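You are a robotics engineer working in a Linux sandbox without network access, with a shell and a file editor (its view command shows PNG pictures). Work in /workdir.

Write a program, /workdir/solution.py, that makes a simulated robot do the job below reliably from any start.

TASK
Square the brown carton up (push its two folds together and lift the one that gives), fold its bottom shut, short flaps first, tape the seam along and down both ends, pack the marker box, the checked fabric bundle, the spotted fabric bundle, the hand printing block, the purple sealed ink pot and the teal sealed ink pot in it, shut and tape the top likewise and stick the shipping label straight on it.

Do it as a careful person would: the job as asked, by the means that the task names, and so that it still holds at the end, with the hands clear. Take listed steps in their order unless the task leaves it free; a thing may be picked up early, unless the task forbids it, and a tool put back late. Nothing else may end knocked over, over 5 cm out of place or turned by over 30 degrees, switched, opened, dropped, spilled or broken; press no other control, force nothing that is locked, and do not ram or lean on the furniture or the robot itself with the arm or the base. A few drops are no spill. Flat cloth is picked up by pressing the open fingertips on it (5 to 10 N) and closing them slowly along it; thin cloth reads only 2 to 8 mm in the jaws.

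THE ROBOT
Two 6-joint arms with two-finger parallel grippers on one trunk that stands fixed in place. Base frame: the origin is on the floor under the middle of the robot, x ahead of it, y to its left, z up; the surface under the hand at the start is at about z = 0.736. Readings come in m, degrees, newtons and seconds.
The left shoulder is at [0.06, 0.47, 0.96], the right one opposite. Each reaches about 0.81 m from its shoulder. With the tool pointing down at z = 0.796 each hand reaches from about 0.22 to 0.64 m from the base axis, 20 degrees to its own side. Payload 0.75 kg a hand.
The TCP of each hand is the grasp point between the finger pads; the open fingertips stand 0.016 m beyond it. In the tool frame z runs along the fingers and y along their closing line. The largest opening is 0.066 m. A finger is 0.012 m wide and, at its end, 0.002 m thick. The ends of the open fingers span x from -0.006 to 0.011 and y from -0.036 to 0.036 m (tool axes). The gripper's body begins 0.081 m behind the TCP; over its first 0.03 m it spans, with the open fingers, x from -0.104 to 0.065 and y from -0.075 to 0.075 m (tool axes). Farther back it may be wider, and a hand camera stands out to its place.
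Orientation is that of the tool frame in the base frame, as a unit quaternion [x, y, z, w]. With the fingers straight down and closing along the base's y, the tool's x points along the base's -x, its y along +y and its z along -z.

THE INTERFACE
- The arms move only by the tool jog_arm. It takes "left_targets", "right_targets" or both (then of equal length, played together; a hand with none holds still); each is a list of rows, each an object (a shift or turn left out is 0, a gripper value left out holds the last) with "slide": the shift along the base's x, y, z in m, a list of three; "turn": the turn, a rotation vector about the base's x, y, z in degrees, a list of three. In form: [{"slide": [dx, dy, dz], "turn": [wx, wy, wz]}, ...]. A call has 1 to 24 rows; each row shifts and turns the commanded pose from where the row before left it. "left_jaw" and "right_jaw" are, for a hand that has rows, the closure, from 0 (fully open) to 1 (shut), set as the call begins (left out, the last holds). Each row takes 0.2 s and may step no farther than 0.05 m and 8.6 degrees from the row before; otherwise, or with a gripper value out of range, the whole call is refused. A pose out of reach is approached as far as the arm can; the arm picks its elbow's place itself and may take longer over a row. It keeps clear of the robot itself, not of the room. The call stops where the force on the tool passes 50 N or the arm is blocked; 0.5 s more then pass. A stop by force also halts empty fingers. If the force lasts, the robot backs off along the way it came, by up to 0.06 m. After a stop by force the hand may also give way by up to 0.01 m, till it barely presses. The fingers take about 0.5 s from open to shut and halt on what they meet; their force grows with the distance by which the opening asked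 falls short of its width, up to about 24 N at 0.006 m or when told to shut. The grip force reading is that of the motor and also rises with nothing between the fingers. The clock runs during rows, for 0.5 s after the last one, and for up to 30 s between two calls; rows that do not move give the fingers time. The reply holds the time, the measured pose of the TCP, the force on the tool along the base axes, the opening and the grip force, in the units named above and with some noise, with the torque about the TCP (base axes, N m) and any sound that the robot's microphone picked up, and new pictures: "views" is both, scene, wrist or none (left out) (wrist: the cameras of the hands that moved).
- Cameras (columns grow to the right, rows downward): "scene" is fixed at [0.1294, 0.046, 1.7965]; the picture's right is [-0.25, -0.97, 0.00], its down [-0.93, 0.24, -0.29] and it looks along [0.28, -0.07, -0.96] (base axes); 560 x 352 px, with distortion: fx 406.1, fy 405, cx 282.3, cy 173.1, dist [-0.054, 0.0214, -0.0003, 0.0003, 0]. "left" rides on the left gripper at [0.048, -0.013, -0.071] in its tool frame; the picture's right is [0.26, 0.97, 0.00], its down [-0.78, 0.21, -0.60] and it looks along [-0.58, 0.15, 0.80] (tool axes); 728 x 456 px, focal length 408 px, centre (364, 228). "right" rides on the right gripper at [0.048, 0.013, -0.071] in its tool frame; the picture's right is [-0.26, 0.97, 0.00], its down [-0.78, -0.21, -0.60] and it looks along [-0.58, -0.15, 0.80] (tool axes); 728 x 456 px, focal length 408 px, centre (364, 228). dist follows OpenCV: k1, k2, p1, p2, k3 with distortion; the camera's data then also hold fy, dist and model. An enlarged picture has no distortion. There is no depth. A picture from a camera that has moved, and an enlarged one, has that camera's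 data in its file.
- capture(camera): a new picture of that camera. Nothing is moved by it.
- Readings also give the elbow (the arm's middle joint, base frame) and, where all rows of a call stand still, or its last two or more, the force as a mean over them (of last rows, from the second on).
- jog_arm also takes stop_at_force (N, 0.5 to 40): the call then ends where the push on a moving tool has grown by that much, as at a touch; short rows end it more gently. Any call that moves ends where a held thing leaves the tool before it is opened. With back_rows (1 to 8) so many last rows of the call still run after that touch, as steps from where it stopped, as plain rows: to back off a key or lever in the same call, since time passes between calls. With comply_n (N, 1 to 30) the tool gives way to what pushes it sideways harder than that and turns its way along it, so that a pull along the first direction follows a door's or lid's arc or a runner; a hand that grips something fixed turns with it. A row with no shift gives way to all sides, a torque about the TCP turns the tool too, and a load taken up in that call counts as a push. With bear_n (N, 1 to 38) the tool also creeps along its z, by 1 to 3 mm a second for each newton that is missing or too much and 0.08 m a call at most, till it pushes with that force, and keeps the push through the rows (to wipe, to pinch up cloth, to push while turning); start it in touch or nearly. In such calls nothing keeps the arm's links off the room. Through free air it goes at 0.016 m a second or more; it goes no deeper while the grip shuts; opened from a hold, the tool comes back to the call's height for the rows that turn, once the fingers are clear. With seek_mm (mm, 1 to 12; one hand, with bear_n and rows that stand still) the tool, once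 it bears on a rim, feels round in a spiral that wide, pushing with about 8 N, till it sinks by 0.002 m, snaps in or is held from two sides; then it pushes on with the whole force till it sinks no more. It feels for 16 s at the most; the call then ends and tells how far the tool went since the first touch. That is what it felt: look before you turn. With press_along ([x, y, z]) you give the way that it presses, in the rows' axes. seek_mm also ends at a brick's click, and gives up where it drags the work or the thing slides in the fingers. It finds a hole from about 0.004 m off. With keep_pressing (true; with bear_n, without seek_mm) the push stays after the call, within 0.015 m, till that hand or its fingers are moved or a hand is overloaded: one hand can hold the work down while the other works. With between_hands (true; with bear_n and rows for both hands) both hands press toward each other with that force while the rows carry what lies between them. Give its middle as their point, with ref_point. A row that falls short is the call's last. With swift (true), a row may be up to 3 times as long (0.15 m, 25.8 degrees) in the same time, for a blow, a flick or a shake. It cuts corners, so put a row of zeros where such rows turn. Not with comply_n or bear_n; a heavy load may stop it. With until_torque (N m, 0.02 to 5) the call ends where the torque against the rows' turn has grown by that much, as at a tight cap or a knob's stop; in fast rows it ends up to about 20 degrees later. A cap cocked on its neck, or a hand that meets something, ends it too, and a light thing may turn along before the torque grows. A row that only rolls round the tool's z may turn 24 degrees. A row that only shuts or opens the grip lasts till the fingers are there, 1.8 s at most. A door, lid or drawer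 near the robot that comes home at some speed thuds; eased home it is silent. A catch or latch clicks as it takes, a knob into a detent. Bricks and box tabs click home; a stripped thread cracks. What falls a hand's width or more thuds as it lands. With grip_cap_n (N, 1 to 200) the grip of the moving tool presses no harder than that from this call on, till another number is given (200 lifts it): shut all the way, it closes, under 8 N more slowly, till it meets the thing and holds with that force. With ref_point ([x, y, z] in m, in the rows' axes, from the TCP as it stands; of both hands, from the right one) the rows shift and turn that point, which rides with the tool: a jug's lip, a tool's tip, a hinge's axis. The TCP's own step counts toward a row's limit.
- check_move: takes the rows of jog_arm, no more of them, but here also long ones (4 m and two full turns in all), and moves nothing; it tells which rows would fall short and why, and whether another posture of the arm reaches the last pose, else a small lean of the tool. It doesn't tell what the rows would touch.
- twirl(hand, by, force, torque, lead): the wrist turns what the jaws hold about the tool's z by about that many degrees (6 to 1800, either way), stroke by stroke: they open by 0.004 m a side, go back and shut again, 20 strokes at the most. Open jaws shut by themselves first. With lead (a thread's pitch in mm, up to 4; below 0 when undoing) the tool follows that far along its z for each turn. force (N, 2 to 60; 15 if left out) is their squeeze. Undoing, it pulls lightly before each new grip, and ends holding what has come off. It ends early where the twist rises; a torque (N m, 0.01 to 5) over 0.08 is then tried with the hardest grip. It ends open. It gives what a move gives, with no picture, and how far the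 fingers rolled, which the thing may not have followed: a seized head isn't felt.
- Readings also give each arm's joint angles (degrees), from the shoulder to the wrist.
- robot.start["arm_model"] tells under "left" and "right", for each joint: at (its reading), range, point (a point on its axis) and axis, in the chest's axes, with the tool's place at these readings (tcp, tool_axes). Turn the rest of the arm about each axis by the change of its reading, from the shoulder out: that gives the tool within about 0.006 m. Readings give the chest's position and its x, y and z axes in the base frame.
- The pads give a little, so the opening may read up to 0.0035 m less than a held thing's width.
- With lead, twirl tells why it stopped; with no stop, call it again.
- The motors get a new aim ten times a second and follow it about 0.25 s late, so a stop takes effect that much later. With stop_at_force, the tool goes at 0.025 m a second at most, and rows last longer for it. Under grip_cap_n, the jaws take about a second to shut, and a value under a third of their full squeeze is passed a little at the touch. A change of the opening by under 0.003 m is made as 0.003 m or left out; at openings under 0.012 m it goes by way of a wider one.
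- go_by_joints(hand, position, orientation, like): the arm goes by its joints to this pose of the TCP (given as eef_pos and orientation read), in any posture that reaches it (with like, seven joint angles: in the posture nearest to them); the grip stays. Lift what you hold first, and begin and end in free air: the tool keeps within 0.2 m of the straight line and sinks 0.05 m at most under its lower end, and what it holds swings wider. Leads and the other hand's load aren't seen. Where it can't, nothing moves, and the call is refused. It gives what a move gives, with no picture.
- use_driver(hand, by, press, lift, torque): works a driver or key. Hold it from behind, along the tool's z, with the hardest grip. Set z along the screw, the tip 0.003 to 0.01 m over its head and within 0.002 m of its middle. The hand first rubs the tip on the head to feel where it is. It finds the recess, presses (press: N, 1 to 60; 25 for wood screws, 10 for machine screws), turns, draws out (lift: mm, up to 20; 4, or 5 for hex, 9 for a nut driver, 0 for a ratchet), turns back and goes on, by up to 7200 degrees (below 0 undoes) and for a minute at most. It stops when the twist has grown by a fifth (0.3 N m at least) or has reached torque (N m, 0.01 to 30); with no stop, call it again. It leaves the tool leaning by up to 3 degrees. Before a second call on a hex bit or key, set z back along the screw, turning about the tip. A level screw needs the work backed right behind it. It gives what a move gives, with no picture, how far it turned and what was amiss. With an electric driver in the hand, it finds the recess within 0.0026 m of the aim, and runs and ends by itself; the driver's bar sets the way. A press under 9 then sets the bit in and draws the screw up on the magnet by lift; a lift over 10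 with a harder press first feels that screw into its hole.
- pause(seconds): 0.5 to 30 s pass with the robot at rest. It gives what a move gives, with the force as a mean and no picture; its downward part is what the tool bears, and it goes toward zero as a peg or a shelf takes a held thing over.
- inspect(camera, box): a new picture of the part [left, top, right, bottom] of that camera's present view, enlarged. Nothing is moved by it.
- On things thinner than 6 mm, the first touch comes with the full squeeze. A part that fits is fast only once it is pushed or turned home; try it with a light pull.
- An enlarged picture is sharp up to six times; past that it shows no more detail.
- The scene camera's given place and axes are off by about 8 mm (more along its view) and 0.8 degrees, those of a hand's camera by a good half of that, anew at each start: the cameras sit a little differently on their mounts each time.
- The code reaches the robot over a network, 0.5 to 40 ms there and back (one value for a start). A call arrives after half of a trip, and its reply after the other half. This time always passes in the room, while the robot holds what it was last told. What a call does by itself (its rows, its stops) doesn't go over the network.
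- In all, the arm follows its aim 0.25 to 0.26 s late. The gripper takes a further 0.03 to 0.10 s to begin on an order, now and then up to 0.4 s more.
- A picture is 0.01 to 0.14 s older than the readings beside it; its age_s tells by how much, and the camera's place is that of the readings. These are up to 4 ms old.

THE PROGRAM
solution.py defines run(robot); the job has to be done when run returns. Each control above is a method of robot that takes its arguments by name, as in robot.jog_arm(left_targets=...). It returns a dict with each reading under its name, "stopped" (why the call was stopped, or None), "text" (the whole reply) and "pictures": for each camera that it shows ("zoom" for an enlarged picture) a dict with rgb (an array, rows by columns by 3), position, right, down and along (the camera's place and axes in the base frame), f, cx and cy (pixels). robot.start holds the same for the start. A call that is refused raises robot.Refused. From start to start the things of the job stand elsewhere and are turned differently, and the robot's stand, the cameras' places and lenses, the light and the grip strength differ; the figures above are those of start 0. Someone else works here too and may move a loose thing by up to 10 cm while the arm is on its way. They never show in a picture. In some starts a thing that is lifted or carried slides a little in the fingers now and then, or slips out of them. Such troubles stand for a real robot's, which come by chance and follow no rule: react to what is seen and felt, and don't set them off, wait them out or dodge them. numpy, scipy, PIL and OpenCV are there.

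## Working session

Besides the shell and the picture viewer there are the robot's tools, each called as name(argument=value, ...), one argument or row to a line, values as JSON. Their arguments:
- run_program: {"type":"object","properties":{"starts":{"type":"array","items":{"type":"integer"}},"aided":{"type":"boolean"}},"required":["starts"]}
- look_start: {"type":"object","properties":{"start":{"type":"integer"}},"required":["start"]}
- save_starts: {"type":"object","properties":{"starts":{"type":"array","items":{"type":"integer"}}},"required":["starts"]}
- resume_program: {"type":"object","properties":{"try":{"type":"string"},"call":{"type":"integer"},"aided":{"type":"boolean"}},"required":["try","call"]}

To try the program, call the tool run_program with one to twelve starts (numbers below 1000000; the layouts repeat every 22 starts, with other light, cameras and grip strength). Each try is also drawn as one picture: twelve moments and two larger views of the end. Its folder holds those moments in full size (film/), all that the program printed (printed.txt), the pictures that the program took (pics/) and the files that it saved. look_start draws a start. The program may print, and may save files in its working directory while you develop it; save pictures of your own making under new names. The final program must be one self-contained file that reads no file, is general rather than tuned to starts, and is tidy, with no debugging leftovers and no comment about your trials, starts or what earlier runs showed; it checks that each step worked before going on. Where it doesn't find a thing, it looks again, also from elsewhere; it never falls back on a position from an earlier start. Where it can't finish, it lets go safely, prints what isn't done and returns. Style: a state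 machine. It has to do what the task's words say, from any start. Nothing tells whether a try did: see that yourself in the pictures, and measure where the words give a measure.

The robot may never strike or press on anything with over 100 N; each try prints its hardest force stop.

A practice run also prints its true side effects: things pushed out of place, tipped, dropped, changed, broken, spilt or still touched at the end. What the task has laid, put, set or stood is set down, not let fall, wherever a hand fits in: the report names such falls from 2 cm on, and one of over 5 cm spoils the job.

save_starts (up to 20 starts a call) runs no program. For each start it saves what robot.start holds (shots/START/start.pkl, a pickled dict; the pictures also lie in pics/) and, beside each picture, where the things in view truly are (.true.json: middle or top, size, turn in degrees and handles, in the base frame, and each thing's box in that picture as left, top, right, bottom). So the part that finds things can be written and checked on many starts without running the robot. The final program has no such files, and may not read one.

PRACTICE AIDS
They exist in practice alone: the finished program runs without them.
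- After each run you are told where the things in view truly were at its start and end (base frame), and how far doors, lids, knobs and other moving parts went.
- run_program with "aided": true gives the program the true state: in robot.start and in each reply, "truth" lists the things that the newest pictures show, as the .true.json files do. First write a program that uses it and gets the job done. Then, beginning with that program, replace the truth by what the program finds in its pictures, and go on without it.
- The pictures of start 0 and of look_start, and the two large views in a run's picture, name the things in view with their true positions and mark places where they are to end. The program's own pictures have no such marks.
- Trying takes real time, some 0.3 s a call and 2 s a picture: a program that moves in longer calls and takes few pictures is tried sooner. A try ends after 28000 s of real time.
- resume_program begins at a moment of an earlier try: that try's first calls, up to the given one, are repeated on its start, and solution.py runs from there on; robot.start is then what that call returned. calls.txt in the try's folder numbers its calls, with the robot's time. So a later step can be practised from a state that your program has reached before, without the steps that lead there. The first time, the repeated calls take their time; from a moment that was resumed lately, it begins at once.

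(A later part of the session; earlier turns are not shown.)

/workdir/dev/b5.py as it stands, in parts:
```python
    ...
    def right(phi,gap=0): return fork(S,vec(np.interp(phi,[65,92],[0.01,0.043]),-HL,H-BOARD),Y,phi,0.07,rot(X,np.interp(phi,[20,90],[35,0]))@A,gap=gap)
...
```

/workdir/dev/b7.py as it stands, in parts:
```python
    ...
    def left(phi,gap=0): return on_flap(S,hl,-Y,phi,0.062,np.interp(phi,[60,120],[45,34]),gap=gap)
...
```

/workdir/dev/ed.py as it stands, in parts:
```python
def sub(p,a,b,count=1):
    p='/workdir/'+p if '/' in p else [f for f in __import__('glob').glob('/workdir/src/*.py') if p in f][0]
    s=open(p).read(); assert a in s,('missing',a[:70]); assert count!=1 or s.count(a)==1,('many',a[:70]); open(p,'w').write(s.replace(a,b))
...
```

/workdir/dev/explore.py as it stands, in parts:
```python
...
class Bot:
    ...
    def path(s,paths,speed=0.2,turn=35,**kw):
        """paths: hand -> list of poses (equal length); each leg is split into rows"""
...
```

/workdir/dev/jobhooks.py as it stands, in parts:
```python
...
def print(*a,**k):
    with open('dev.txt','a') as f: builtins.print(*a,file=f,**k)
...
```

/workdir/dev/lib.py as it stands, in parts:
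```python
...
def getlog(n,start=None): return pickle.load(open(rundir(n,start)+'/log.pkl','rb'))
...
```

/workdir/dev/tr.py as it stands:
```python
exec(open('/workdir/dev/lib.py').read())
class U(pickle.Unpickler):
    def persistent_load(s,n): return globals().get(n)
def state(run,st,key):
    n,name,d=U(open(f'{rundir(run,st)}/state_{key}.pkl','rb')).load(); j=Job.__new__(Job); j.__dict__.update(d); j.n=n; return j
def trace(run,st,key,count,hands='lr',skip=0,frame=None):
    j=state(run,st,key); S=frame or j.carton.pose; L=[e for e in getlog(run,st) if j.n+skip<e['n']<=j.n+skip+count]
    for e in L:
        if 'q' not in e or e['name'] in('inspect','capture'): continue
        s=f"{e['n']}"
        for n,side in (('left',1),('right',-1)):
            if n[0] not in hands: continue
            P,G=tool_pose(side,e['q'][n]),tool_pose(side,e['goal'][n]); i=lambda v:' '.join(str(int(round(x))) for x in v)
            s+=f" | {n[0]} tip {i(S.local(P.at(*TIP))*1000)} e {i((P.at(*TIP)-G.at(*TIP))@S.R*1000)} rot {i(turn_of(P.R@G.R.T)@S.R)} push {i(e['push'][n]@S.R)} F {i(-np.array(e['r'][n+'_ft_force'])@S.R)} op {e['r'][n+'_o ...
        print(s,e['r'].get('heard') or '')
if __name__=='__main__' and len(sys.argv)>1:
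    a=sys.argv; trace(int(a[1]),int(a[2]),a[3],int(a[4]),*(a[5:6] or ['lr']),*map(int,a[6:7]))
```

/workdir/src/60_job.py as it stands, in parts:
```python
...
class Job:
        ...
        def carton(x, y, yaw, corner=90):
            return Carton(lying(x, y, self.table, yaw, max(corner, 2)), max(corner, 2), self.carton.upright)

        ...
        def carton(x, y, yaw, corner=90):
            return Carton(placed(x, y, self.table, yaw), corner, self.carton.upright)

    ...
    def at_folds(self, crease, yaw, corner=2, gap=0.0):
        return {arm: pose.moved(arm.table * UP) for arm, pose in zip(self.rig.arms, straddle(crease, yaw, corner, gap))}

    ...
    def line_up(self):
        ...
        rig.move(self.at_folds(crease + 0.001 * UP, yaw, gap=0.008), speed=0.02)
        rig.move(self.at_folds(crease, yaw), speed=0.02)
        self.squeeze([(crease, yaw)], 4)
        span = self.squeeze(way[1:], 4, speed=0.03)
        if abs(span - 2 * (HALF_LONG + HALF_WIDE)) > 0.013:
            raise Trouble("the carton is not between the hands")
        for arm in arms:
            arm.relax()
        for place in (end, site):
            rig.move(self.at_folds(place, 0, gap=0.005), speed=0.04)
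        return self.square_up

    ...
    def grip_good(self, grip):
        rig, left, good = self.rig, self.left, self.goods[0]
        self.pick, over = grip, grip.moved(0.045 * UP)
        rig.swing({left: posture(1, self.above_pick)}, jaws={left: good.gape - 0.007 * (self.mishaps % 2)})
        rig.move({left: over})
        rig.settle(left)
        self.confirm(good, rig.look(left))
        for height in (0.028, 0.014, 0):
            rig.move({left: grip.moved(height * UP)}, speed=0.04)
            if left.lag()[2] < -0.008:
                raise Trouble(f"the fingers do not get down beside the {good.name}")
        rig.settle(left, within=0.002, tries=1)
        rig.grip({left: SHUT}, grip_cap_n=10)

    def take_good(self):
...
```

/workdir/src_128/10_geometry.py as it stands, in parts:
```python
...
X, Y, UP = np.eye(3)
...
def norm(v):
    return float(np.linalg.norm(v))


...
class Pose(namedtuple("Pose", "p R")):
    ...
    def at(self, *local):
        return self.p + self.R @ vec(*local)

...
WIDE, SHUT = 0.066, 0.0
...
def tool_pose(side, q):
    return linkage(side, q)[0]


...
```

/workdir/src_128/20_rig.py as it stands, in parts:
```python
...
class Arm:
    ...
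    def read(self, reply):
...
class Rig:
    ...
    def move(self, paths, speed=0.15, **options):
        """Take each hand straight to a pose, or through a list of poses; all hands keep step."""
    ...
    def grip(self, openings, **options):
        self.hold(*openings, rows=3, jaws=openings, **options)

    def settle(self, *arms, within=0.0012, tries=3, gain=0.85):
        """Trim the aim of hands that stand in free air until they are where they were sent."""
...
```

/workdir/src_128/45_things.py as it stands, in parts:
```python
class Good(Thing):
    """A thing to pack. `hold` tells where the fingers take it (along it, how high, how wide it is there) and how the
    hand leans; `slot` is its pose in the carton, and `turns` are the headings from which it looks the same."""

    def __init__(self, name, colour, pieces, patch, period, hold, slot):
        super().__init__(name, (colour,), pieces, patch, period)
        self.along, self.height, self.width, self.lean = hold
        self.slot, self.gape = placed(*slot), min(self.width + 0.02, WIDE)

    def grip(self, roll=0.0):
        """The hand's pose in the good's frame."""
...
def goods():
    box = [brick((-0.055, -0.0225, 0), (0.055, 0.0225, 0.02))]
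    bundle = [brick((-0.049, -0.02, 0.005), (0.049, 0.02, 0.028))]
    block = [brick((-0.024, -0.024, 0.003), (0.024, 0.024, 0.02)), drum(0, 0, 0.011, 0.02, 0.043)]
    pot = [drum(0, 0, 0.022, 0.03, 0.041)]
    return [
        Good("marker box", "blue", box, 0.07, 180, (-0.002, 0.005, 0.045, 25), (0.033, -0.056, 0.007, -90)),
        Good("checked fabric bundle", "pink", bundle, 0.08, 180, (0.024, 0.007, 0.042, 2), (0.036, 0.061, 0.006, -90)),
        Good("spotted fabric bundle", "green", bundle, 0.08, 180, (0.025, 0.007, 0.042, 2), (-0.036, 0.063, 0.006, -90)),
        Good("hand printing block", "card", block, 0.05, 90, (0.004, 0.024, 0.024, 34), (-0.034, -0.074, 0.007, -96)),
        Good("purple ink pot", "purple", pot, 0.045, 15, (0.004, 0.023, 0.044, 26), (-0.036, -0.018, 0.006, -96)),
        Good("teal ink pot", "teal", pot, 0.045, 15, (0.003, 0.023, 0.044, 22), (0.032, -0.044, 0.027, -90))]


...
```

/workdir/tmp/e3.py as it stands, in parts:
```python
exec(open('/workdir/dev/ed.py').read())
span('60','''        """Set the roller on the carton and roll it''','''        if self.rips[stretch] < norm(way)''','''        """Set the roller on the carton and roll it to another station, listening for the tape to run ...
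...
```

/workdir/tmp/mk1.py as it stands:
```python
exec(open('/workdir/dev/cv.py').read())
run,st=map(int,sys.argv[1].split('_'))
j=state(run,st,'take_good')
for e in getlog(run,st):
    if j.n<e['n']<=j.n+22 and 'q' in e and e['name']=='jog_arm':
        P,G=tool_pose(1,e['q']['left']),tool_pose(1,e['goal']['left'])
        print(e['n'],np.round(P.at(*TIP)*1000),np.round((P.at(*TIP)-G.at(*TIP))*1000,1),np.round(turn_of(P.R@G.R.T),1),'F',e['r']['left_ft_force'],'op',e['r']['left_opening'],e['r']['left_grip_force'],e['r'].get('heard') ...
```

```bash
cd /workdir; cat dev/mk.sh; cat dev/jobhooks.py
```

```text
#!/bin/bash
# mk.sh 'python config lines' [extra files]
cd /workdir/dev; c="$1"; shift; (cat ../src/*.py jobhooks.py "$@"; echo; echo "$c") > ../solution.py; python3 -m py_compile ../solution.py


import pickle, glob, traceback
np.set_printoptions(precision=4,suppress=True,linewidth=200)
LOG=[]; RESUME=None; STOP=None; SNAPS=(); BASE=[0]
import builtins
def print(*a,**k):
    with open('dev.txt','a') as f: builtins.print(*a,file=f,**k)
def N(): return BASE[0]+len(LOG)
_call=Rig.call
def _logged(self,control,**kw):
    try: r=_call(self,control,**kw)
    except Trouble:
        LOG.append(dict(n=N()+1,name=control,kw=kw,r={},pics={})); raise
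    LOG.append(dict(n=N()+1,name=control,kw=kw,goal={a.name:a.goal_q for a in self.arms},q={a.name:a.q for a in self.arms},push={a.name:a.push for a in self.arms},
        r={k:v for k,v in r.items() if k!='pictures'},pics={k:{a:b for a,b in v.items() if a!='rgb'} for k,v in (r.get('pictures') or {}).items()}))
    if r.get('stopped'): print(N(),'STOPPED',r['stopped'][:100])
    for line in r.get('text','').split('\n'):
        if ('heard' in line and 'rip' not in line and 'snap' not in line) or 'short' in line: print(N(),'NOTE',line[:170])
    return r
Rig.call=_logged
VIEWS={}
_view=Rig.view_of
def _viewed(self,picture,arm=None):
    v=_view(self,picture,arm)
    if picture is not self.scene_picture and v.tint is not None:
        VIEWS[N()]=dict(pic={k:x for k,x in picture.items() if k!='rgb'},png=cv2.imencode('.png',v.rgb)[1],pose=tuple(v.pose),tint=v.tint,cam=arm.name if arm else 'zoom')
    return v
Rig.view_of=_viewed
LASTFIT=[None]; _fit=fit
def fit(*a,**k): LASTFIT[0]=_fit(*a,**k); return LASTFIT[0]
_sc=tape_contrast
def tape_contrast(*a):
    c=_sc(*a); print(f'      contrast {c.min():.2f} {np.median(c):.2f}'); return c
def truths():
    for e in LOG[::-1]:
        if e['r'].get('truth'): return e['r']['truth']
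    return []
def truth(name):
    for e in LOG[::-1]:
        for t in e['r'].get('truth') or []:
            if t['name']==name: return t
def wall():
    w=[x['now'] if 'back' not in x['name'] else 180-x['now'] for x in truths() if x['name'].endswith('wall')]; return w[0] if w else None
def flapstate(): return ' '.join(f"{x['name'].split()[2][0]}{x['name'].split()[3][0]}{x['now']:.0f}" for x in truths() if 'flap' in x['name'] and abs(x['now'])>2.5 and abs(x['now']-90)>0.7)
def cstat(job,tag=''):
    t=truth('brown carton'); c=job.carton
    if not t: return
    mine=min((c.pose.at(*(s*(HALF_WIDE*heading(c.corner-90)+X*BOARD/2)+UP*(c.rim-WALL/2))) for s in (1,-1)),key=lambda p:norm(p-t['centre']))
    print(f"   {N()} {tag} seen {c.pose.p[:2].round(3)} {bearing(c.pose.R[:,1])-90:.0f} th {c.corner:.0f}/{wall() and round(wall())} err {np.round((mine-t['centre'])*1000)} {wrap(bearing(c.pose.R[:,1])-t['yaw'],180):.1f} t{t['tilt']} {flapstate()}")
def show(job,tag,*arms):
    for a in arms or job.rig.arms:
        print(f'   {N()} {tag} {a.name[0]}',a.q.round(),'e',np.round((a.pose.p-a.goal.p)*1000,1),'F',np.round(job.rig.reply[a.name+'_ft_force']),'op',round(a.opening*1000,1))
def snap(job,name,centre=None,radius=0.24):
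    v=job.rig.overlook(np.asarray(job.carton.middle if centre is None else centre,float),radius); cv2.imwrite(f's{N():03d}_{name}.png',v.rgb[:,:,::-1]); return v
def wsnap(job,name,arm):
    v=job.rig.look(arm); cv2.imwrite(f's{N():03d}_{name}.png',v.rgb[:,:,::-1]); return v
def lab(job,tag,arm=None):
    if arm: wsnap(job,'lw_'+tag,arm)
    B=job.label_place if job.right.goal.p[1]>-0.25 or tag=='done' else job.label.pose
    snap(job,'l_'+tag,B.p,0.12); t=truth('shipping label')
    if t: print('  ',N(),tag,np.round(B.local(t['centre'])*1000),round(wrap(t['yaw']+90-B.yaw,180)),t['tilt'],np.round((np.array(t['foot_top_z'])-B.p[2])*1000),'op',job.right.opening,'e',np.round((job.right.pose.p-job.right.goal.p)@B.R*1000))
def drawn(v,pieces,col=(0,255,255)):
    im=v.rgb.copy(); cv2.drawContours(im,cv2.findContours(outline(v,pieces),1,2)[0],-1,col,1); return im
class _P(pickle.Pickler):
    def persistent_id(s,o):
        if o is ROBOT: return 'ROBOT'
        if isinstance(o,type) and globals().get(o.__name__) is o and o is not Counter: return o.__name__
class _U(pickle.Unpickler):
    def persistent_load(s,n): return globals()[n]
class DevJob(Job):
    def step(self,state):
        name=state.__name__; self.count=getattr(self,'count',Counter()); key=f'{name}{self.count[name] or ""}'
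        with open(f'state_{key}.pkl','wb') as f: _P(f).dump((N(),name,self.__dict__))
        self.count[name]+=1
        print(f'== {N()} {key} t={self.rig.reply["clock"]:.0f} k={self.crease_strength:.2f}')
        if STOP and (key in STOP.split() or 'review' in key and 'REVIEW' in STOP): return None
        after=super().step(state)
        if SNAPS=='all' or name in SNAPS or after is None:
            if self.carton: snap(self,key); print('      ',flapstate())
        return after
    def see_carton(self,*a,**k):
        try: return super().see_carton(*a,**k)
        finally: cstat(self)
    def see_lying_carton(self,*a,**k):
        try: return super().see_lying_carton(*a,**k)
        finally: cstat(self)
    def see_flat_carton(self,*a,**k):
        try: return super().see_flat_carton(*a,**k)
        finally: cstat(self)
    def check_carton(self,view,pieces):
        region=outline(view,pieces); print(f'      card {share(view,CARD,region):.2f} table {share(view,("table",),region):.3f}',end=''); super().check_carton(view,pieces)
    def see_gun_in_hand(self):
        super().see_gun_in_hand(); t=truth('red tape gun')
        if t: print('   gun err',np.round((self.right.pose.then(self.gun_in_hand).local(t['centre'])-(-0.1415,0.0505,-0.002))*1000),t['tilt'])
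    def confirm(self,thing,v,*a):
        p=thing.refine([v],thing.pose)
        ts=[t for t in truths() if t['name'][-7:]==thing.name[-7:]]; t=min(ts,key=lambda t:norm(t['centre']-p.p),default=None); off=vec(-0.1415,0.0505,0)*(thing is self.gun)
        if t: print('   ',thing.name[:6],'scene',((thing.pose.local(t['centre'])-off)*1000).round()[:2],round(wrap(thing.pose.yaw-t['yaw'],90)),'hand',((p.local(t['centre'])-off)*1000).round()[:2],round(wrap(p.yaw-t['yaw'],90)),f'sh {share(v,thing.colours,outline(v,thing.at(p))):.2f}')
        super().confirm(thing,v,*a)
    def confirm_carton(self,*a):
        try: super().confirm_carton(*a)
        finally: print('    cc',(LASTFIT[0]*(1000,1000,1)).round(1))
    def see_label_in_hand(self):
        try: return super().see_label_in_hand()
        finally: print('    lh',(LASTFIT[0]*(1000,1000,1)).round(1))
    def check_label(self):
        try: return super().check_label()
        finally: lab(self,'done')
    def stow_good(self):
        after=super().stow_good(); self.rig.overlook(self.carton.middle,0.2)
        print('    in:',*[f"{t['name'][:4]} {(self.carton.pose.local(t['centre'])*1000).round()} {t.get('tilt')}" for t in truths() if 'carton' not in t['name'] and np.abs(self.carton.pose.local(t['centre'])).max()<0.12],flapstate())
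        return after
    def lay_tape(self,*a):
        n=N(); s=self.rig.sounds['snap']
        try: super().lay_tape(*a)
        finally: print(f'   {a[0]} rips {self.rips[a[0]]} snaps {self.rig.sounds["snap"]-s} calls {N()-n}',(self.carton.lid.local(self.right.pose.at(*self.gun_in_hand.p))*1000).round())
    def stands_at(self,site,*a):
        print(f'      site off {norm(level(self.carton.pose.p-site.p))*1000:.0f} {self.carton.pose.yaw-site.yaw:.0f}'); return super().stands_at(site,*a)
    def press_lid(self,arm):
        try: super().press_lid(arm)
        finally: print(f'      lid {arm.name[0]} lag',(arm.lag()*1000).round())
    def feel_table(self,poses):
        t=self.table; super().feel_table(poses); print(f"   table seen {t:.4f} felt {self.left.table:.4f} {self.right.table:.4f} edge {self.edge.p[0]:.3f} {self.edge.yaw:.0f}")
def run(robot):
    global ROBOT,RESUME
    ROBOT=robot
    try:
        if RESUME:
            if isinstance(RESUME,list):
                def off(r):
                    d=_U(open(f'/workdir/runs/{r[0]}/state_{r[1]}.pkl','rb')).load()[2]['rig'].reply
                    return sum(norm(np.subtract(d[k],robot.start[k])) for k in ('left_eef_pos','right_eef_pos'))+0.0005*abs(d['clock']-robot.start['clock'])
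                RESUME=min(RESUME,key=off); print(RESUME)
            job=DevJob.__new__(DevJob)
            BASE[0],name,d=_U(open(f'/workdir/runs/{RESUME[0]}/state_{RESUME[1]}.pkl','rb')).load(); d.setdefault('levered',name in ('carry_over','fold_front','fold_back')); d['gun'].pieces=tape_gun().pieces; job.__dict__.update(d)
            if 'patch' in globals(): patch(job)
            state=getattr(job,RESUME[2] if len(RESUME)>2 else name)
            while state: state=job.step(state)
        else: job=DevJob(robot); job.run()
        with open('state_end.pkl','wb') as f: _P(f).dump((N(),'end',job.__dict__))
        print('end',N())
    except Exception: print(traceback.format_exc()[-900:])
    finally: pickle.dump(LOG,open('log.pkl','wb')); pickle.dump(VIEWS,open('views.pkl','wb'))
```

```bash
cd /workdir; cat dev/ed.py; cat > tmp/e.py <<'E'
exec(open('/workdir/dev/ed.py').read())
sub('45','''(along it, how high, how wide it is there) and how the
    hand leans; `slot` is its pose in the carton, and `turns` are the headings from which it looks the same."""''','''(along it, how high, how wide it is there), how the
    hand leans and how hard it squeezes; `slot` is its pose in the carton."""''')
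sub('45','self.along, self.height, self.width, self.lean = hold','self.along, self.height, self.width, self.lean, self.squeeze = hold')
sub('45','0.045, 25)','0.045, 25, 5)')
sub('45','(0.024, 0.007, 0.042, 2)','(0.024, 0.007, 0.042, 2, 10)')
sub('45','(0.025, 0.007, 0.042, 2)','(0.025, 0.007, 0.042, 2, 10)')
sub('45','0.024, 34)','0.024, 34, 10)')
sub('45','0.044, 26)','0.044, 26, 10)')
sub('45','0.044, 22)','0.044, 22, 10)')
sub('60','''        rig.settle(left, within=0.002, tries=1)
        rig.grip({left: SHUT}, grip_cap_n=10)''','''        rig.settle(left, within=0.002, tries=1)
        rig.grip({left: SHUT}, grip_cap_n=good.squeeze)''')
sub('60','''        rig.grip({left: SHUT}, grip_cap_n=10)
        if''','''        rig.grip({left: SHUT}, grip_cap_n=good.squeeze)
        if''')
E
python3 tmp/e.py; grep -n "== .* take_good " runs/114_start16/dev.txt runs/128_start12/dev.txt runs/128_start16/dev.txt
cat > dev/x.py <<'E'
def patch(j):
    for g in j.goods: g.squeeze=[h.squeeze for h in goods() if h.name==g.name][0]
E
dev/mk.sh "RESUME=[('128_start2','take_good'),('114_start16','take_good'),('128_start12','take_good')]; STOP='take_good1 REVIEW'" x.py
```

```text
def sub(p,a,b,count=1):
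    p='/workdir/'+p if '/' in p else [f for f in __import__('glob').glob('/workdir/src/*.py') if p in f][0]
    s=open(p).read(); assert a in s,('missing',a[:70]); assert count!=1 or s.count(a)==1,('many',a[:70]); open(p,'w').write(s.replace(a,b))
def span(p,a,b,new):
    p='/workdir/'+p if '/' in p else [f for f in __import__('glob').glob('/workdir/src/*.py') if p in f][0]
    s=open(p).read(); i=s.index(a); j=s.index(b,i) if b else len(s); open(p,'w').write(s[:i]+new+s[j:])
runs/114_start16/dev.txt:60:== 349 take_good t=528 k=0.72
runs/128_start12/dev.txt:73:== 395 take_good t=577 k=0.79
runs/128_start16/dev.txt:62:== 360 take_good t=538 k=0.77
```

resume_program(
  try="128_start2",
  call=388,
  aided=true,
)

```text
start 2: the program ran to its end; ended at 629 s after 29 calls; force stops 0; side effects: none; picture: runs/129_start2/film.png
truly, at the start (base frame, m): brown carton middle [0.464, 0.062, 0.736], turned -87.0 degrees; marker box middle [0.626, 0.296, 0.744], turned -91.0 degrees; brown carton inside top [0.419, 0.059, 0.823], turned -87.0 degrees; checked fabric bundle middle [0.368, 0.347, 0.75], turned -82.0 degrees; spotted fabric bundle middle [0.513, 0.355, 0.75], turned -82.0 degrees; hand printing block middle [0.528, 0.256, 0.756], turned -79.0 degrees; sealed ink pot middle [0.349, 0.246, 0.755], turned -67.0 degrees; sealed ink pot middle [0.438, 0.251, 0.755], turned -67.0 degrees; shipping label middle [0.488, -0.478, 0.809], turned -87.0 degrees; brown carton back bottom flap middle [0.379, -0.113, 0.746], turned to 0.0 degrees (shut 90.0, open 0.0); brown carton front bottom flap middle [0.37, 0.057, 0.736], turned to 0.0 degrees (shut 90.0, open 0.0); brown carton left bottom flap middle [0.372, 0.092, 0.743], turned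 to 0.0 degrees (shut 90.0, open 0.0); brown carton back wall middle [0.473, -0.108, 0.746], turned to 178.0 degrees (shut 90.0, open 0.0); brown carton left wall middle [0.462, 0.097, 0.743], turned to 2.0 degrees (shut 90.0, open 0.0); brown carton left top flap middle [0.552, 0.102, 0.743], turned to 0.0 degrees (shut 90.0, open 0.0); tissue paper pack middle [0.557, 0.553, 0.749], turned -85.0 degrees
truly, at the end (base frame, m): brown carton middle [0.478, 0.01, 0.787], turned -88.0 degrees; marker box middle [0.429, -0.048, 0.751], turned -90.0 degrees; brown carton inside top [0.391, 0.007, 0.742], turned -88.0 degrees; checked fabric bundle middle [0.368, 0.347, 0.75], turned -82.0 degrees; spotted fabric bundle middle [0.513, 0.355, 0.75], turned -82.0 degrees; hand printing block middle [0.528, 0.256, 0.756], turned -79.0 degrees; sealed ink pot middle [0.349, 0.246, 0.755], turned -67.0 degrees; sealed ink pot middle [0.438, 0.251, 0.755], turned -67.0 degrees; shipping label middle [0.488, -0.478, 0.809], turned -87.0 degrees; label feeder middle [0.514, -0.476, 0.772], turned -87.0 degrees
truly, parts that move: brown carton back bottom flap turns from 90 (shut) to 0 (open) degrees: 0 at the start, -10.2 to 90.3 on the way, 90.1 at the end; brown carton front bottom flap turns from 90 (shut) to 0 (open) degrees: 0 at the start, -2.1 to 90.3 on the way, 90.1 at the end; brown carton left bottom flap turns from 90 (shut) to 0 (open) degrees: 0 at the start, 0 to 91.8 on the way, 89.8 at the end; brown carton back wall turns from 90 (shut) to 0 (open) degrees: 178 at the start, 45 to 178 on the way, 92.3 at the end; brown carton left wall turns from 90 (shut) to 0 (open) degrees: 2 at the start, 2 to 135 on the way, 87.7 at the end; brown carton left top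 flap turns from 90 (shut) to 0 (open) degrees: 0 at the start, -1.3 to 0.2 on the way, -1.1 at the end; brown carton back top flap turns from 90 (shut) to 0 (open) degrees: 0 at the start, -0.8 to 0.4 on the way, 0.1 at the end; brown carton front top flap turns from 90 (shut) to 0 (open) degrees: 0 at the start, -16.3 to 1.6 on the way, -2.9 at the end
```

```bash
cd /workdir; cat runs/129_start2/dev.txt | cut -c1-150;  python3 tmp/mk1.py 129_2 | tail -12; cat > tmp/c.py <<'E'
exec(open('/workdir/dev/cv.py').read())
L=getlog(129,2)
for a,e in zip(L,L[1:]):
    if 'grip_cap_n' in e['kw']: print(e['n'],e['r']['clock'],e['r']['text'][:600])
E
python3 tmp/c.py | head -30
```

```text
('128_start2', 'take_good')
== 388 take_good t=582 k=0.57
      card 0.97 table 0.017   389  seen [0.4   0.005] 3 th 90/None err [8. 0. 2.] 0.6 t90 
      site off 4 1
    marker scene [ 4. -3.] 2 hand [-5.  4.] 1 sh 0.68
== 401 stow_good t=598 k=0.57
    cc [-0.3  0.4  0.2]
    in: mark [ 26. -54.  16.] 0 
== 417 next_good t=629 k=0.57
== 417 take_good1 t=629 k=0.57
end 417
398 [630. 301. 742.] [ 1.1 -0.3  0.7] [ 0.1 -0.2 -0.2] F [-15.3, 2.7, 4.4] op 0.0648 0.0 None
399 [632. 301. 741.] [ 2.7 -0.8 -0.2] [-0.  -0.4  0.2] F [-9.8, 0.8, 3.1] op 0.0446 5.0 None
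400 [629. 301. 784.] [ 0.2 -0.4 -2.7] [ 0.2  0.3 -0.1] F [4.4, -1.2, -7.6] op 0.0443 4.6 None
401 [572. 317. 975.] [-0.  -1.2 -1.6] [ 0.1  0.  -0. ] F [3.4, -1.1, -4.4] op 0.0443 4.9 None
402 [398.  32. 962.] [-1.1  0.2 -3.2] [ 0.2  0.2 -0. ] F [11.3, -11.4, -1.4] op 0.0443 4.5 None
404 [434. -35. 875.] [-0.7 -1.4  0.4] [-0.4 -0.1 -0.2] F [-7.6, 10.9, 0.7] op 0.0443 4.8 None
405 [435. -34. 875.] [-0.5 -0.5 -0.1] [ 0.  -0.2 -0.4] F [-8.0, 11.9, -0.2] op 0.0443 5.2 None
406 [436. -33. 844.] [ 0.8  1.8 -1.2] [ 0.6 -0.2 -0. ] F [0.7, -0.4, 3.8] op 0.0443 4.6 None
407 [435. -35. 823.] [-0.4  2.9 -2.1] [0.9 0.  0.1] F [-2.5, 5.0, 2.6] op 0.0443 4.6 None
408 [435. -40. 805.] [-0.5  0.1  0.5] [ 0.2  0.  -0.1] F [-5.9, 9.0, 2.5] op 0.0443 4.6 None
409 [436. -42. 785.] [0.8 1.2 0.1] [ 0.3 -0.1 -0. ] F [-6.3, 11.4, 4.5] op 0.0443 4.5 None
410 [436. -45. 764.] [ 0.3  1.  -0.9] [ 0.3 -0.1  0.1] F [-6.8, 10.8, 3.5] op 0.0443 4.4 None
399 594.1 clock: 594.1
left_eef_pos: [0.6234, 0.2976, 0.7508]
left_orientation: [0.688, 0.699, -0.119, 0.154]
left_ft_force: [-9.8, 0.8, 3.1]
left_mean force: [-7.62, 1.35, 2.99]
left_ft_torque: [0.12, -0.3, 0.02]
left_opening: 0.0446
left_grip_force: 5.0
left_joint angles: [9.9, 59.6, 0.0, 55.0, 24.6, 60.7, -90.5]
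left_elbow: [0.3451, 0.42, 1.06]
right_eef_pos: [0.2323, -0.5157, 1.0958]
right_orientation: [-0.002, 1.0, 0.012, -0.015]
right_ft_force: [5.8, -0.2, 3.7]
right_mean force: [6.2, -1.21, 4.46]
right_ft_torque: [0.03, -0.26, 0.0]
right_opening: 0.0459
right_grip_force: 0.0
right_joint angles: [
414 622.6 clock: 622.6
left_eef_pos: [0.388, 0.0381, 0.9712]
left_orientation: [0.655, 0.697, -0.205, 0.208]
left_ft_force: [6.7, -7.9, -2.6]
left_mean force: [7.26, -7.26, -2.75]
left_ft_torque: [-0.14, -0.12, 0.12]
left_opening: 0.0
left_grip_force: 1.5
left_joint angles: [44.7, 21.7, 0.0, 83.7, 28.9, 52.2, -55.3]
left_elbow: [0.1781, 0.3529, 1.217]
right_eef_pos: [0.2322, -0.5157, 1.0958]
right_orientation: [-0.002, 1.0, 0.012, -0.015]
```

```bash
cd /workdir; cat tmp/b.py; grep -n "def straddle" -A22 src/50_carton.py; grep -n "square_up\|STOPPED" runs/128_start{1,12,5,9,6}/dev.txt | cut -c1-150
```

```text
exec(open('/workdir/dev/cv.py').read())
import os; a=sys.argv
for run,st in [tuple(map(int,x.split('_'))) for x in a[1:]]:
    j=state(run,st,os.environ.get('K','square_up')); print('--',run,st,j.crease_site)
    for e in getlog(run,st):
        if not j.n<e['n']<=j.n+26 or 'q' not in e or e['name'] in('inspect','capture'): continue
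        s=f"{e['n']}"; i=lambda v:' '.join(str(int(round(x))) for x in v); pts=[]
        for n,side in (('left',1),('right',-1)):
            P,G=tool_pose(side,e['q'][n]),tool_pose(side,e['goal'][n]); pp=TIP+side*WIDE/2*Y; pts.append(P.at(*pp))
            s+=f" |{n[0]} {i((P.at(*pp)-j.crease_site*vec(1,1,0)-getattr(j,n).table*UP)*1000)} e {i((P.at(*pp)-G.at(*pp))*1000)} p {i(e['push'][n][1:])}"
        if pts[0][2]-j.table<float(os.environ.get('Z',0.05)) or pts[0][2]-j.table>0.2: continue
        T=e['r'].get('truth') or []; wl=[x['now'] if 'back' not in x['name'] else 180-x['now'] for x in T if x['name'].endswith('wall')]; c=[x for x in T if x['name']=='brown carton']
        print(s,round(norm(pts[0]-pts[1])*1000),wl and round(wl[0]),c and (i((c[0]['centre']-j.crease_site*vec(1,1,0)-j.table*UP)*1000),c[0]['yaw'],c[0]['tilt']),e['r'].get('heard') or '')
124:def straddle(crease, yaw, corner, gap=0.0):
125-    """Tool poses (left, right) in which the open jaws straddle the two folds of a carton that rests on a crease."""
126-    left = heading(yaw + 90)
127-    front = atan2(HALF_WIDE * sin(corner), HALF_LONG + HALF_WIDE * cos(corner)) * np.interp(corner, [2, 20], [0, 1])
128-    front += np.interp(corner, [70, 120], [0, 8])
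129-    end = corner - front
130-    spread = np.interp(corner, [2, 45, 90], [12, 14, 25])
131-    poses = []
132-    for side, length, lower, upper in ((1, 2 * HALF_LONG, front, end), (-1, 2 * HALF_WIDE, end, front)):
133-        out, tilt = side * left, upper + spread
134-        fold = crease + length * (out * cos(lower) + UP * sin(lower))
135-        tip = fold + out * gap - UP * np.interp(corner, [18, 30], [0.0015 if side > 0 else 0.003, 0])
136-        axes = frame(-out * sin(tilt) - UP * cos(tilt), left * cos(tilt) - side * UP * sin(tilt))
137-        poses.append(tip_at(tip, axes, side * WIDE / 2))
138-    return poses
139-
140-
141-def standing_track(q, carton, end):
142-    """The right arm's joint track that turns the pinched carton to another frame, just clear of the table."""
143-    start, square = carton.sheared(90).pose, Carton(placed(0, 0, 0, 0), 90, carton.upright)
144-    corners = np.vstack(square.sheared(min(carton.corner + 16, 90)).pieces())
145-    middle, final, track = corners.mean(0), posture(-1, end.moved(0.012 * UP).then(square.back_pinch(-7))), []
146-    for done in np.linspace(0, 1, 37)[1:]:
runs/128_start1/dev.txt:8:== 75 square_up t=96 k=1.10
runs/128_start1/dev.txt:9:square_up: the folds do not give
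runs/128_start1/dev.txt:15:== 115 square_up1 t=147 k=1.10
runs/128_start1/dev.txt:138:693 STOPPED stopped in row 7 (right hand): the held thing left the tool; the commanded pose is now the measured 
runs/128_start12/dev.txt:8:== 75 square_up t=96 k=1.10
runs/128_start12/dev.txt:9:square_up: the folds do not give
runs/128_start12/dev.txt:15:== 117 square_up1 t=148 k=1.10
runs/128_start12/dev.txt:49:320 STOPPED stopped in row 14 (right hand): the held thing left the tool; the commanded pose is now the measured
runs/128_start5/dev.txt:8:== 74 square_up t=99 k=1.10
runs/128_start5/dev.txt:9:square_up: the folds do not give
runs/128_start5/dev.txt:15:== 113 square_up1 t=149 k=1.10
runs/128_start9/dev.txt:8:== 75 square_up t=99 k=1.10
runs/128_start9/dev.txt:9:square_up: the folds do not give
runs/128_start9/dev.txt:15:== 112 square_up1 t=150 k=1.10
runs/128_start9/dev.txt:78:432 STOPPED stopped in row 1 (left hand): the held thing left the tool; the commanded pose is now the measured o
runs/128_start6/dev.txt:8:== 75 square_up t=100 k=1.10
runs/128_start6/dev.txt:9:76 STOPPED stopped in row 1 (left hand): the force on the tool passed its limit at 63 N (the readings are from 
runs/128_start6/dev.txt:10:square_up: stopped in row 1 (left hand): the force on the tool passed its limit at 63 N (the readings are from after the st
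runs/128_start6/dev.txt:16:== 107 square_up1 t=144 k=1.10
```

```bash
cd /workdir; cat > tmp/b2.py <<'E'
exec(open('/workdir/dev/cv.py').read())
import glob,os
for d in sorted(glob.glob('/workdir/runs/'+sys.argv[1]+'_start*')):
  run,st=os.path.basename(d).split('_start'); run,st=int(run),int(st)
  for key in ('square_up','square_up1','square_up2'):
    try: j=state(run,st,key)
    except Exception: continue
    s=''
    L=[e for e in getlog(run,st) if j.n<e['n']<=j.n+14 and 'q' in e and e['name']=='jog_arm']
    flat=None
    for e in L:
        P=[tool_pose(a.side,e['q'][a.name]).at(*a.push_point) for a in j.rig.arms]
        f=abs(e['push']['left'][1])
        if f<8.5 and flat is None: continue
        if flat is None: flat=norm(P[0]-P[1]); s+=f'{flat*1000:.1f}'
        s+=f" |{f:.0f}N {(flat-norm(P[0]-P[1]))*1000:.1f} z{(P[0][2]-j.left.table)*1000:.0f},{(P[1][2]-j.right.table)*1000:.0f}"
        if (f<13 and '14N' in s): break
    print(run,st,key[9:],s)
E
python3 tmp/b2.py 128
```

```text
128 1  409.5 |9N 0.0 z2,6 |9N -0.1 z28,33 |14N -0.1 z28,33 |18N 0.0 z28,33 |22N 0.1 z28,33 |25N 0.2 z29,33 |9N -0.4 z30,34
128 1 1 409.8 |9N 0.0 z2,7 |9N -0.0 z28,33 |14N 1.3 z29,34 |18N 4.7 z30,35 |12N 4.8 z30,35
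128 12  411.8 |9N 0.0 z1,7 |9N -0.2 z25,32 |14N 0.1 z25,32 |18N 0.3 z26,32 |22N 0.3 z26,32 |25N 0.5 z26,32 |9N -0.3 z27,32
128 12 1 411.6 |9N 0.0 z3,7 |9N -0.5 z26,32 |14N 4.1 z28,34 |12N 4.1 z28,34
128 14  407.2 |9N 0.0 z2,6 |9N 0.9 z29,33 |14N 0.7 z29,33 |18N 0.6 z30,34 |22N 5.0 z30,34 |12N 5.1 z30,34
128 15  410.8 |9N 0.0 z2,7 |9N -0.1 z27,34 |14N -0.2 z28,34 |18N -0.0 z28,34 |22N 4.1 z29,35 |12N 3.8 z29,35
128 16  410.5 |9N 0.0 z1,7 |9N -0.3 z27,32 |14N 0.0 z27,33 |18N -0.2 z27,33 |22N -0.1 z27,33 |25N 3.7 z28,34 |12N 3.6 z28,34
128 18  408.6 |9N 0.0 z3,6 |9N 0.1 z27,31 |14N 0.4 z27,32 |18N 0.7 z27,32 |22N 4.5 z28,32 |12N 4.4 z28,32
128 2  408.7 |9N 0.0 z2,6 |9N -0.4 z27,33 |14N -0.2 z27,34 |18N 2.2 z27,34 |22N 4.4 z28,36 |12N 4.5 z28,36
128 4  407.5 |9N 0.0 z3,7 |9N 0.4 z29,33 |14N 1.1 z29,34 |18N 4.9 z30,35 |12N 4.6 z30,35
128 5  408.4 |9N 0.0 z1,7 |9N 0.0 z29,33 |14N 0.3 z29,33 |18N 0.6 z29,33 |22N 0.7 z29,33 |25N 0.8 z29,33 |9N 0.4 z29,33
128 5 1 407.9 |9N 0.0 z2,7 |9N -0.2 z28,32 |14N 3.5 z29,33 |12N 4.2 z30,33
128 6  
128 6 1 408.6 |9N 0.0 z3,7 |9N 0.2 z28,34 |14N 4.4 z29,36 |12N 4.4 z29,36
128 8  406.9 |9N 0.0 z2,9 |9N 4.7 z29,37 |14N 5.1 z30,37 |12N 5.2 z30,37
128 9  406.8 |9N 0.0 z2,8 |9N 0.4 z26,32 |14N 0.9 z26,32 |18N 1.0 z27,32 |22N 1.1 z27,33 |25N 1.2 z27,33 |9N 0.3 z27,33
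128 9 1 406.4 |9N 0.0 z3,8 |9N 2.3 z29,34 |14N 4.4 z30,35 |12N 4.7 z30,35
```

```bash
cd /workdir; cat > tmp/c.py <<'E'
exec(open('/workdir/dev/cv.py').read())
j=state(128,6,'square_up')
for e in getlog(128,6):
    if 64<=e['n']<=77 and 'q' in e and e['name']=='jog_arm':
        s=str(e['n'])
        for a in j.rig.arms:
            P,G=tool_pose(a.side,e['q'][a.name]),tool_pose(a.side,e['goal'][a.name])
            s+=f" | {np.round((P.at(*a.push_point)-a.table*UP)*1000,1)} e {np.round((P.at(*a.push_point)-G.at(*a.push_point))*1000,1)} F {e['r'].get(a.name+'_ft_force')}"
        print(s)
        if e['n']>=75: print('   ',e['q']['left'].round(),e['kw'].get('left_targets',[0])[-1])
        if e['r'].get('stopped'): print(e['r']['stopped'])
E
python3 tmp/c.py | cut -c1-330
```

```text
64 | [415.5 160.1  14.4] e [ 3.3 -0.1  3.1] F [0.3, 0.7, 4.4] | [ 379.  -266.9   14.1] e [ 2.5 -2.6 -0.5] F [1.1, 1.2, 4.3]
65 | [413.6 158.8  12.3] e [ 1.5 -1.4  1. ] F [2.1, -1.9, 4.7] | [ 375.9 -265.5   13.7] e [-0.7 -1.2 -1. ] F [1.1, 0.4, 2.2]
66 | [411.6 160.8   9.1] e [-0.5  0.6 -2.2] F [-5.9, 6.6, 3.6] | [ 374.2 -263.7   14.9] e [-2.4  0.6  0.3] F [6.4, 3.3, -8.2]
67 | [411.9 159.1  11.2] e [-0.3 -1.  -0.1] F [10.8, -8.5, -6.2] | [ 376.8 -263.1   15.1] e [0.3 1.1 0.4] F [7.2, 4.6, -5.4]
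68 | [410.8 159.3   0.1] e [-1.4 -0.9  3.8] F [-6.3, 6.6, 12.3] | [ 374.9 -265.6    0. ] e [-1.7 -1.4  4.8] F [-14.6, -10.6, 25.8]
69 | [410.9 159.3   0. ] e [-1.2 -0.9  6.2] F [-14.9, 12.6, 18.3] | [ 375.1 -265.6   -0.1] e [-1.5 -1.4  4.7] F [-14.5, -9.8, 25.4]
70 | [411.1 159.1   2. ] e [-1.  -1.1 -1. ] F [7.9, -5.9, -8.0] | [ 374.3 -266.9    4.2] e [-2.2 -2.6 -3.2] F [0.3, 1.0, -7.7]
71 | [411.1 152.    1.9] e [-0.3 -0.2 -0.1] F [-9.6, 9.4, 3.1] | [ 378.2 -257.2    6. ] e [ 1.  -0.9 -0.4] F [-7.0, -5.3, 2.4]
72 | [410.5 151.2   2.5] e [-1.  -1.   0.5] F [-8.4, 10.9, 1.7] | [ 378.4 -257.4    5.8] e [ 1.3 -1.2 -0.6] F [-3.3, -5.9, 0.5]
73 | [301.7 151.8   3.3] e [ 1.7 -3.2  1.3] F [6.8, -3.8, -8.8] | [ 302.2 -255.3    5.8] e [ 2.2 -0.4 -0.6] F [8.2, 2.4, -6.5]
74 | [301.  159.1   2.2] e [ 1.  -0.9  0.2] F [4.0, -7.0, -7.8] | [ 298.3 -259.6    5.6] e [-1.7  0.3 -0.8] F [6.0, 5.5, -5.9]
75 | [321.8 161.    1.3] e [-28.2   1.   -0.7] F [-27.5, 22.2, 22.7] | [ 348.5 -260.1    6.2] e [-1.5 -0.2 -0.2] F [-6.4, -3.4, 2.6]
    [ 47.  33. 107.  19.  35.  33.] {'slide': [0.007250443066713852, 7.684669819807421e-05, 0.00018216999431464043], 'turn': [-6.354028693115365e-05, -0.02629735906834618, -0.006144960621480488]}
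76 | [322.  160.5   1.6] e [-28.    0.5  -0.4] F [0.3, -0.4, 4.1] | [ 350.  -260.1    6. ] e [-0.  -0.2 -0.4] F [0.9, 0.9, 0.3]
    [ 47.  33. 107.  19.  35.  34.] {'slide': [0.023627900237739197, 0.0006380295150818227, 0.002958874715160986], 'turn': [-1.3599483442607945, -3.8980296849177556, -1.0085573297018384]}
stopped in row 1 (left hand): the force on the tool passed its limit at 63 N (the readings are from after the stop); the commanded pose is now the measured one
77 | [322.  160.6   1.9] e [-0.   0.2  0.3] F [0.3, -2.1, -4.8] | [ 350. -260.    6.] e [-0.   0.1 -0. ] F [0.8, 0.8, 1.9]
    [ 47.  33. 107.  19.  35.  34.] {'slide': [0.003641336194459388, -0.003915432265561833, 0.009589002287995751], 'turn': [-0.9940115743760576, -0.9187372297334033, 0.015600880175022615]}
```

```bash
cd /workdir; grep -h "table seen" runs/128_start6/dev.txt; cat > tmp/e.py <<'E'
exec(open('/workdir/dev/ed.py').read())
sub('60','''        for place in (end, site):
            rig.move(self.at_folds(place, 0, gap=0.005), speed=0.04)''','''        for place in (end + 0.003 * UP, site + 0.004 * UP, site):
            rig.move(self.at_folds(place, 0, gap=0.006), speed=0.03)''')
E
python3 tmp/e.py; cat tmp/g2.py tmp/gd.py tmp/d3.py; cat src/40_sight.py | sed -n 1,125p
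```

```text
   table seen 0.7320 felt 0.7327 0.7338 edge 0.267 -5
   table seen 0.7332 felt 0.7340 0.7341 edge 0.267 -5
exec(open('/workdir/dev/cv.py').read())
for x in sys.argv[1:]:
    run,st,k=x.split('_'); run,st=int(run),int(st); k=k.strip('0')
    j=state(run,st,'tape_far_end'+k); s=x+':'
    for e in getlog(run,st):
        if j.n-1<e['n']<=j.n+12 and e['name']=='jog_arm':
            p=j.carton.lid.local(tool_pose(-1,e['q']['right']).at(*j.gun_in_hand.p))*1000; c=[t for t in e['r'].get('truth') or [] if t['name']=='brown carton']
            if abs(p[1])<170 and p[2]<50: s+=f" {p[0]:.0f},{p[1]:.0f},{p[2]:.0f}/{norm(e['push']['right']):.0f}N/{e['r']['right_opening']*1e4-218:.0f}"+(f"/c{j.carton.lid.local(c[0]['centre'])[1]*1000:.0f}" if c else '')+(e['r'].get('heard') or '').upper()[:9]
    print(s)
exec(open('/workdir/dev/cv.py').read())
for x in sys.argv[1:]:
    run,st,a,b=map(int,x.split('_')); print('--',x)
    for e in getlog(run,st):
        if a<=e['n']<=b and 'q' in e:
            P=tool_pose(-1,e['q']['right']); r=e['r']; G=P.then(gun_held()); t=[t for t in r.get('truth') or [] if t['name']=='red tape gun']
            if 'right_opening' not in r and not t: continue
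            print(e['n'],e['name'][:5],len(e['kw'].get('right_targets',[])),'t',round(r.get('clock',0)),e['q']['right'].round().astype(int),'g',(G.R[2]*-1).round(1),'op',r.get('right_opening'),r.get('right_grip_force'),t and ((G.local(t[0]['centre'])-(-0.1415,0.0505,-0.002))*1000).round().astype(int),t and t[0]['tilt'],round(math.degrees(math.acos(G.R[2,2]))),r.get('heard') or '',(r.get('stopped') or '')[11:18])
exec(open('/workdir/dev/cv.py').read())
import glob,os
for d in sorted(glob.glob('/workdir/runs/%s_start*'%sys.argv[1])):
  run,st=map(int,d.split('/')[-1].split('_start')); out=''; gf=0
  for f in sorted(glob.glob(d+'/state_tape_seam*.pkl'))[:2]:
    key=f.split('state_')[1][:-4]
    j=state(run,st,key); L=[e for e in getlog(run,st) if j.n-16<e['n']<j.n+75 and 'push' in e and e['name']=='jog_arm']; S={1:'',-1:''}; O={1:[],-1:[]}
    for e in L:
        p=e['push']['right']@j.carton.pose.R; h=e['r'].get('heard') or ''
        if abs(p[1])>4: k=int(np.sign(p[1])); S[k]+='r' if 'rip' in h else '.'; O[k].append((e['r']['right_opening']*1e4-218,abs(p[1]))); gf=e['r']['right_grip_force']
    for k in (1,-1): out+=f" {S[k]:>7}/{max(O[k],default=(0,0))[0]:2.0f}"
    out+=' |'
  if out: print(run,f'{st:2d}','grip',round(gf),out)


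# ------------------------------------------------------------------- sight
# A thing is a list of convex pieces and a set of colours. It is found by moving its outline about until that
# covers as much of its colours, and as little of the table, as it can.

TABLE = 0.736


def brick(low, high):
    return np.array(list(itertools.product(*zip(low, high))), float)


def drum(x, y, radius, low, high):
    return np.array([vec(x, y, z) + radius * heading(a) for a in range(0, 360, 15) for z in (low, high)])


def outline(view, pieces):
    mask = np.zeros(view.rgb.shape[:2], np.uint8)
    for piece in pieces:
        ahead = piece[view.pose.local(piece)[:, 2] > 0.01]
        if len(ahead):
            cv2.fillConvexPoly(mask, cv2.convexHull(np.int32(np.clip(view.project(ahead), -4000, 4000) * 16)), 1, shift=4)
    return mask


def fit(views, colours, shape, guess, steps, stiffness=0.0, doubt=0.0):
    """The numbers, near a guess, for which `shape` gives the pieces that fit the views best; `stiffness` is the
    cost of a step from the guess, and `doubt` that of each pixel covered."""
    evidence = [view.evidence(colours) - doubt for view in views]
    guess, steps = vec(*guess), vec(*steps)

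    def misfit(change):
        pieces = shape(*(guess + change * steps))
        covered = sum(float(np.vdot(e, outline(view, pieces))) for view, e in zip(views, evidence))
        return stiffness * change @ change - covered

    change = np.zeros(len(guess))
    for size in (1, -0.6, 0.25):
        simplex = np.vstack([change, change + size * np.eye(len(guess))])
        change = optimize.minimize(misfit, change, method="Nelder-Mead",
                                   options={"initial_simplex": simplex, "xatol": 0.02, "fatol": 5}).x
    return guess + change * steps


def share(view, colours, region):
    """How much of a region of a view shows these colours."""
    return float(view.painted(*colours)[region > 0].sum() / max(np.count_nonzero(region), 1))


def blobs(view, colours, height, size, count=8):
    """The places at a height where patches of these colours and of about this size show, the clearest first."""
    cell = size / 12
    grid = np.stack(np.meshgrid(np.arange(0.1, 0.95, cell), np.arange(-0.85, 0.85, cell), [height]), -1)[:, :, 0]
    columns, rows = np.float32(view.project(grid)).transpose(2, 0, 1)
    plan = cv2.remap(np.float32(view.painted(*colours)), columns, rows, cv2.INTER_LINEAR)
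    patch = cv2.GaussianBlur(plan, (0, 0), 3.5) - cv2.GaussianBlur(plan, (0, 0), 8)
    peaks = (patch == cv2.dilate(patch, np.ones((9, 9)))) & (patch > 0.08)
    return grid[peaks][np.argsort(-patch[peaks])[:count]]


def table_tint(views):
    """How the table's top looks to a camera: it is the least red of the large things there."""
    grid = np.array([(x, y, TABLE) for x in np.arange(0.36, 0.8, 0.01) for y in np.arange(-0.65, 0.5, 0.01)])
    samples = []
    for view in views:
        pixels = view.project(grid)
        columns, rows = np.int32(pixels[view.shows(pixels)]).T
        samples.append(view.shades[rows, columns])
    samples = np.vstack(samples)
    samples = samples[samples[:, 2] > np.percentile(samples[:, 2], 75) - 0.6]
    tint = np.median(samples[samples[:, 0] < np.percentile(samples[:, 0], 35)], axis=0)
    for _ in range(5):
        tint = np.median(samples[np.linalg.norm(samples[:, :2] - tint[:2], axis=1) < 0.06], axis=0)
    return tint


def table_edge(view, height):
    """The near edge of the table, as a pose on it whose x points across the table."""
    grid = np.stack(np.meshgrid(np.arange(0.1, 0.55, 0.003), np.arange(-0.55, 0.55, 0.01), [0]), -1)[:, :, 0]
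    top, options = np.float32(view.painted("table") * np.exp(2 * view.shades[..., 2])), []
    for yaw in np.arange(-20, 20, 0.5):
        columns, rows = np.float32(view.project(placed(0, 0, height, yaw).points(grid))).transpose(2, 0, 1)
        profile = cv2.remap(top, columns, rows, cv2.INTER_LINEAR).mean(0)
        rise = np.convolve(profile, [1, 1, 1, 1, 0, -1, -1, -1, -1], "valid")
        options.append((rise.max(), grid[0, rise.argmax() + 4, 0], yaw))
    _, distance, yaw = max(options)
    return Pose(distance * heading(yaw) + height * UP, rot(UP, yaw))


class Thing:
    """A loose thing. Its pieces are given about its foot, with x along it; `pose` is where it was last seen."""

    def __init__(self, name, colours, pieces, patch, period, patch_at=(0, 0)):
        self.name, self.colours, self.pieces = name, colours, pieces
        self.patch, self.patch_at, self.period = patch, vec(*patch_at, 0), period
        self.low, self.high = np.vstack(pieces).min(0), np.vstack(pieces).max(0)
        self.middle, self.pose = (self.low + self.high) / 2, None

    def at(self, pose):
        return [pose.points(piece) for piece in self.pieces]

    def likeness(self, view, pose):
        """Near 1 where the outline is full of the thing's colours, and neither they nor paper lie round it."""
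        inside = outline(view, self.at(pose))
        wide = [np.vstack([piece + 0.018 * heading(a) for a in range(0, 360, 60)]) for piece in self.at(pose)]
        own = share(view, self.colours, inside)
        return min(2 * own, 0.8 + 0.2 * own) - 1.5 * share(view, (*self.colours, "white"), outline(view, wide) > inside)

    def refine(self, views, pose):
        x, y, yaw = fit(views, self.colours, lambda x, y, yaw: self.at(placed(x, y, pose.p[2], yaw)),
                        (*pose.p[:2], pose.yaw), (0.008, 0.008, 10))
        return placed(x, y, pose.p[2], wrap(yaw, self.period))

    def search(self, view, height, near=None):
        """The pose, with its origin at a height, where the view shows the thing, or None."""
        options, evidence = [], view.evidence(self.colours)
        for spot in blobs(view, self.colours, height + self.high[2], self.patch):
            if near is None or norm(level(spot - near)) < 0.3:
                turns = [placed(*spot[:2], height, yaw) for yaw in range(0, self.period, 15)]
                turns = [pose.moved(-pose.R @ self.patch_at) for pose in turns]
                pose = max(turns, key=lambda pose: np.vdot(evidence, outline(view, self.at(pose))))
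                options.append(self.refine([view], pose))
        best = max(options, key=lambda pose: self.likeness(view, pose), default=None)
        return best if best and self.likeness(view, best) > 0.4 else None
```

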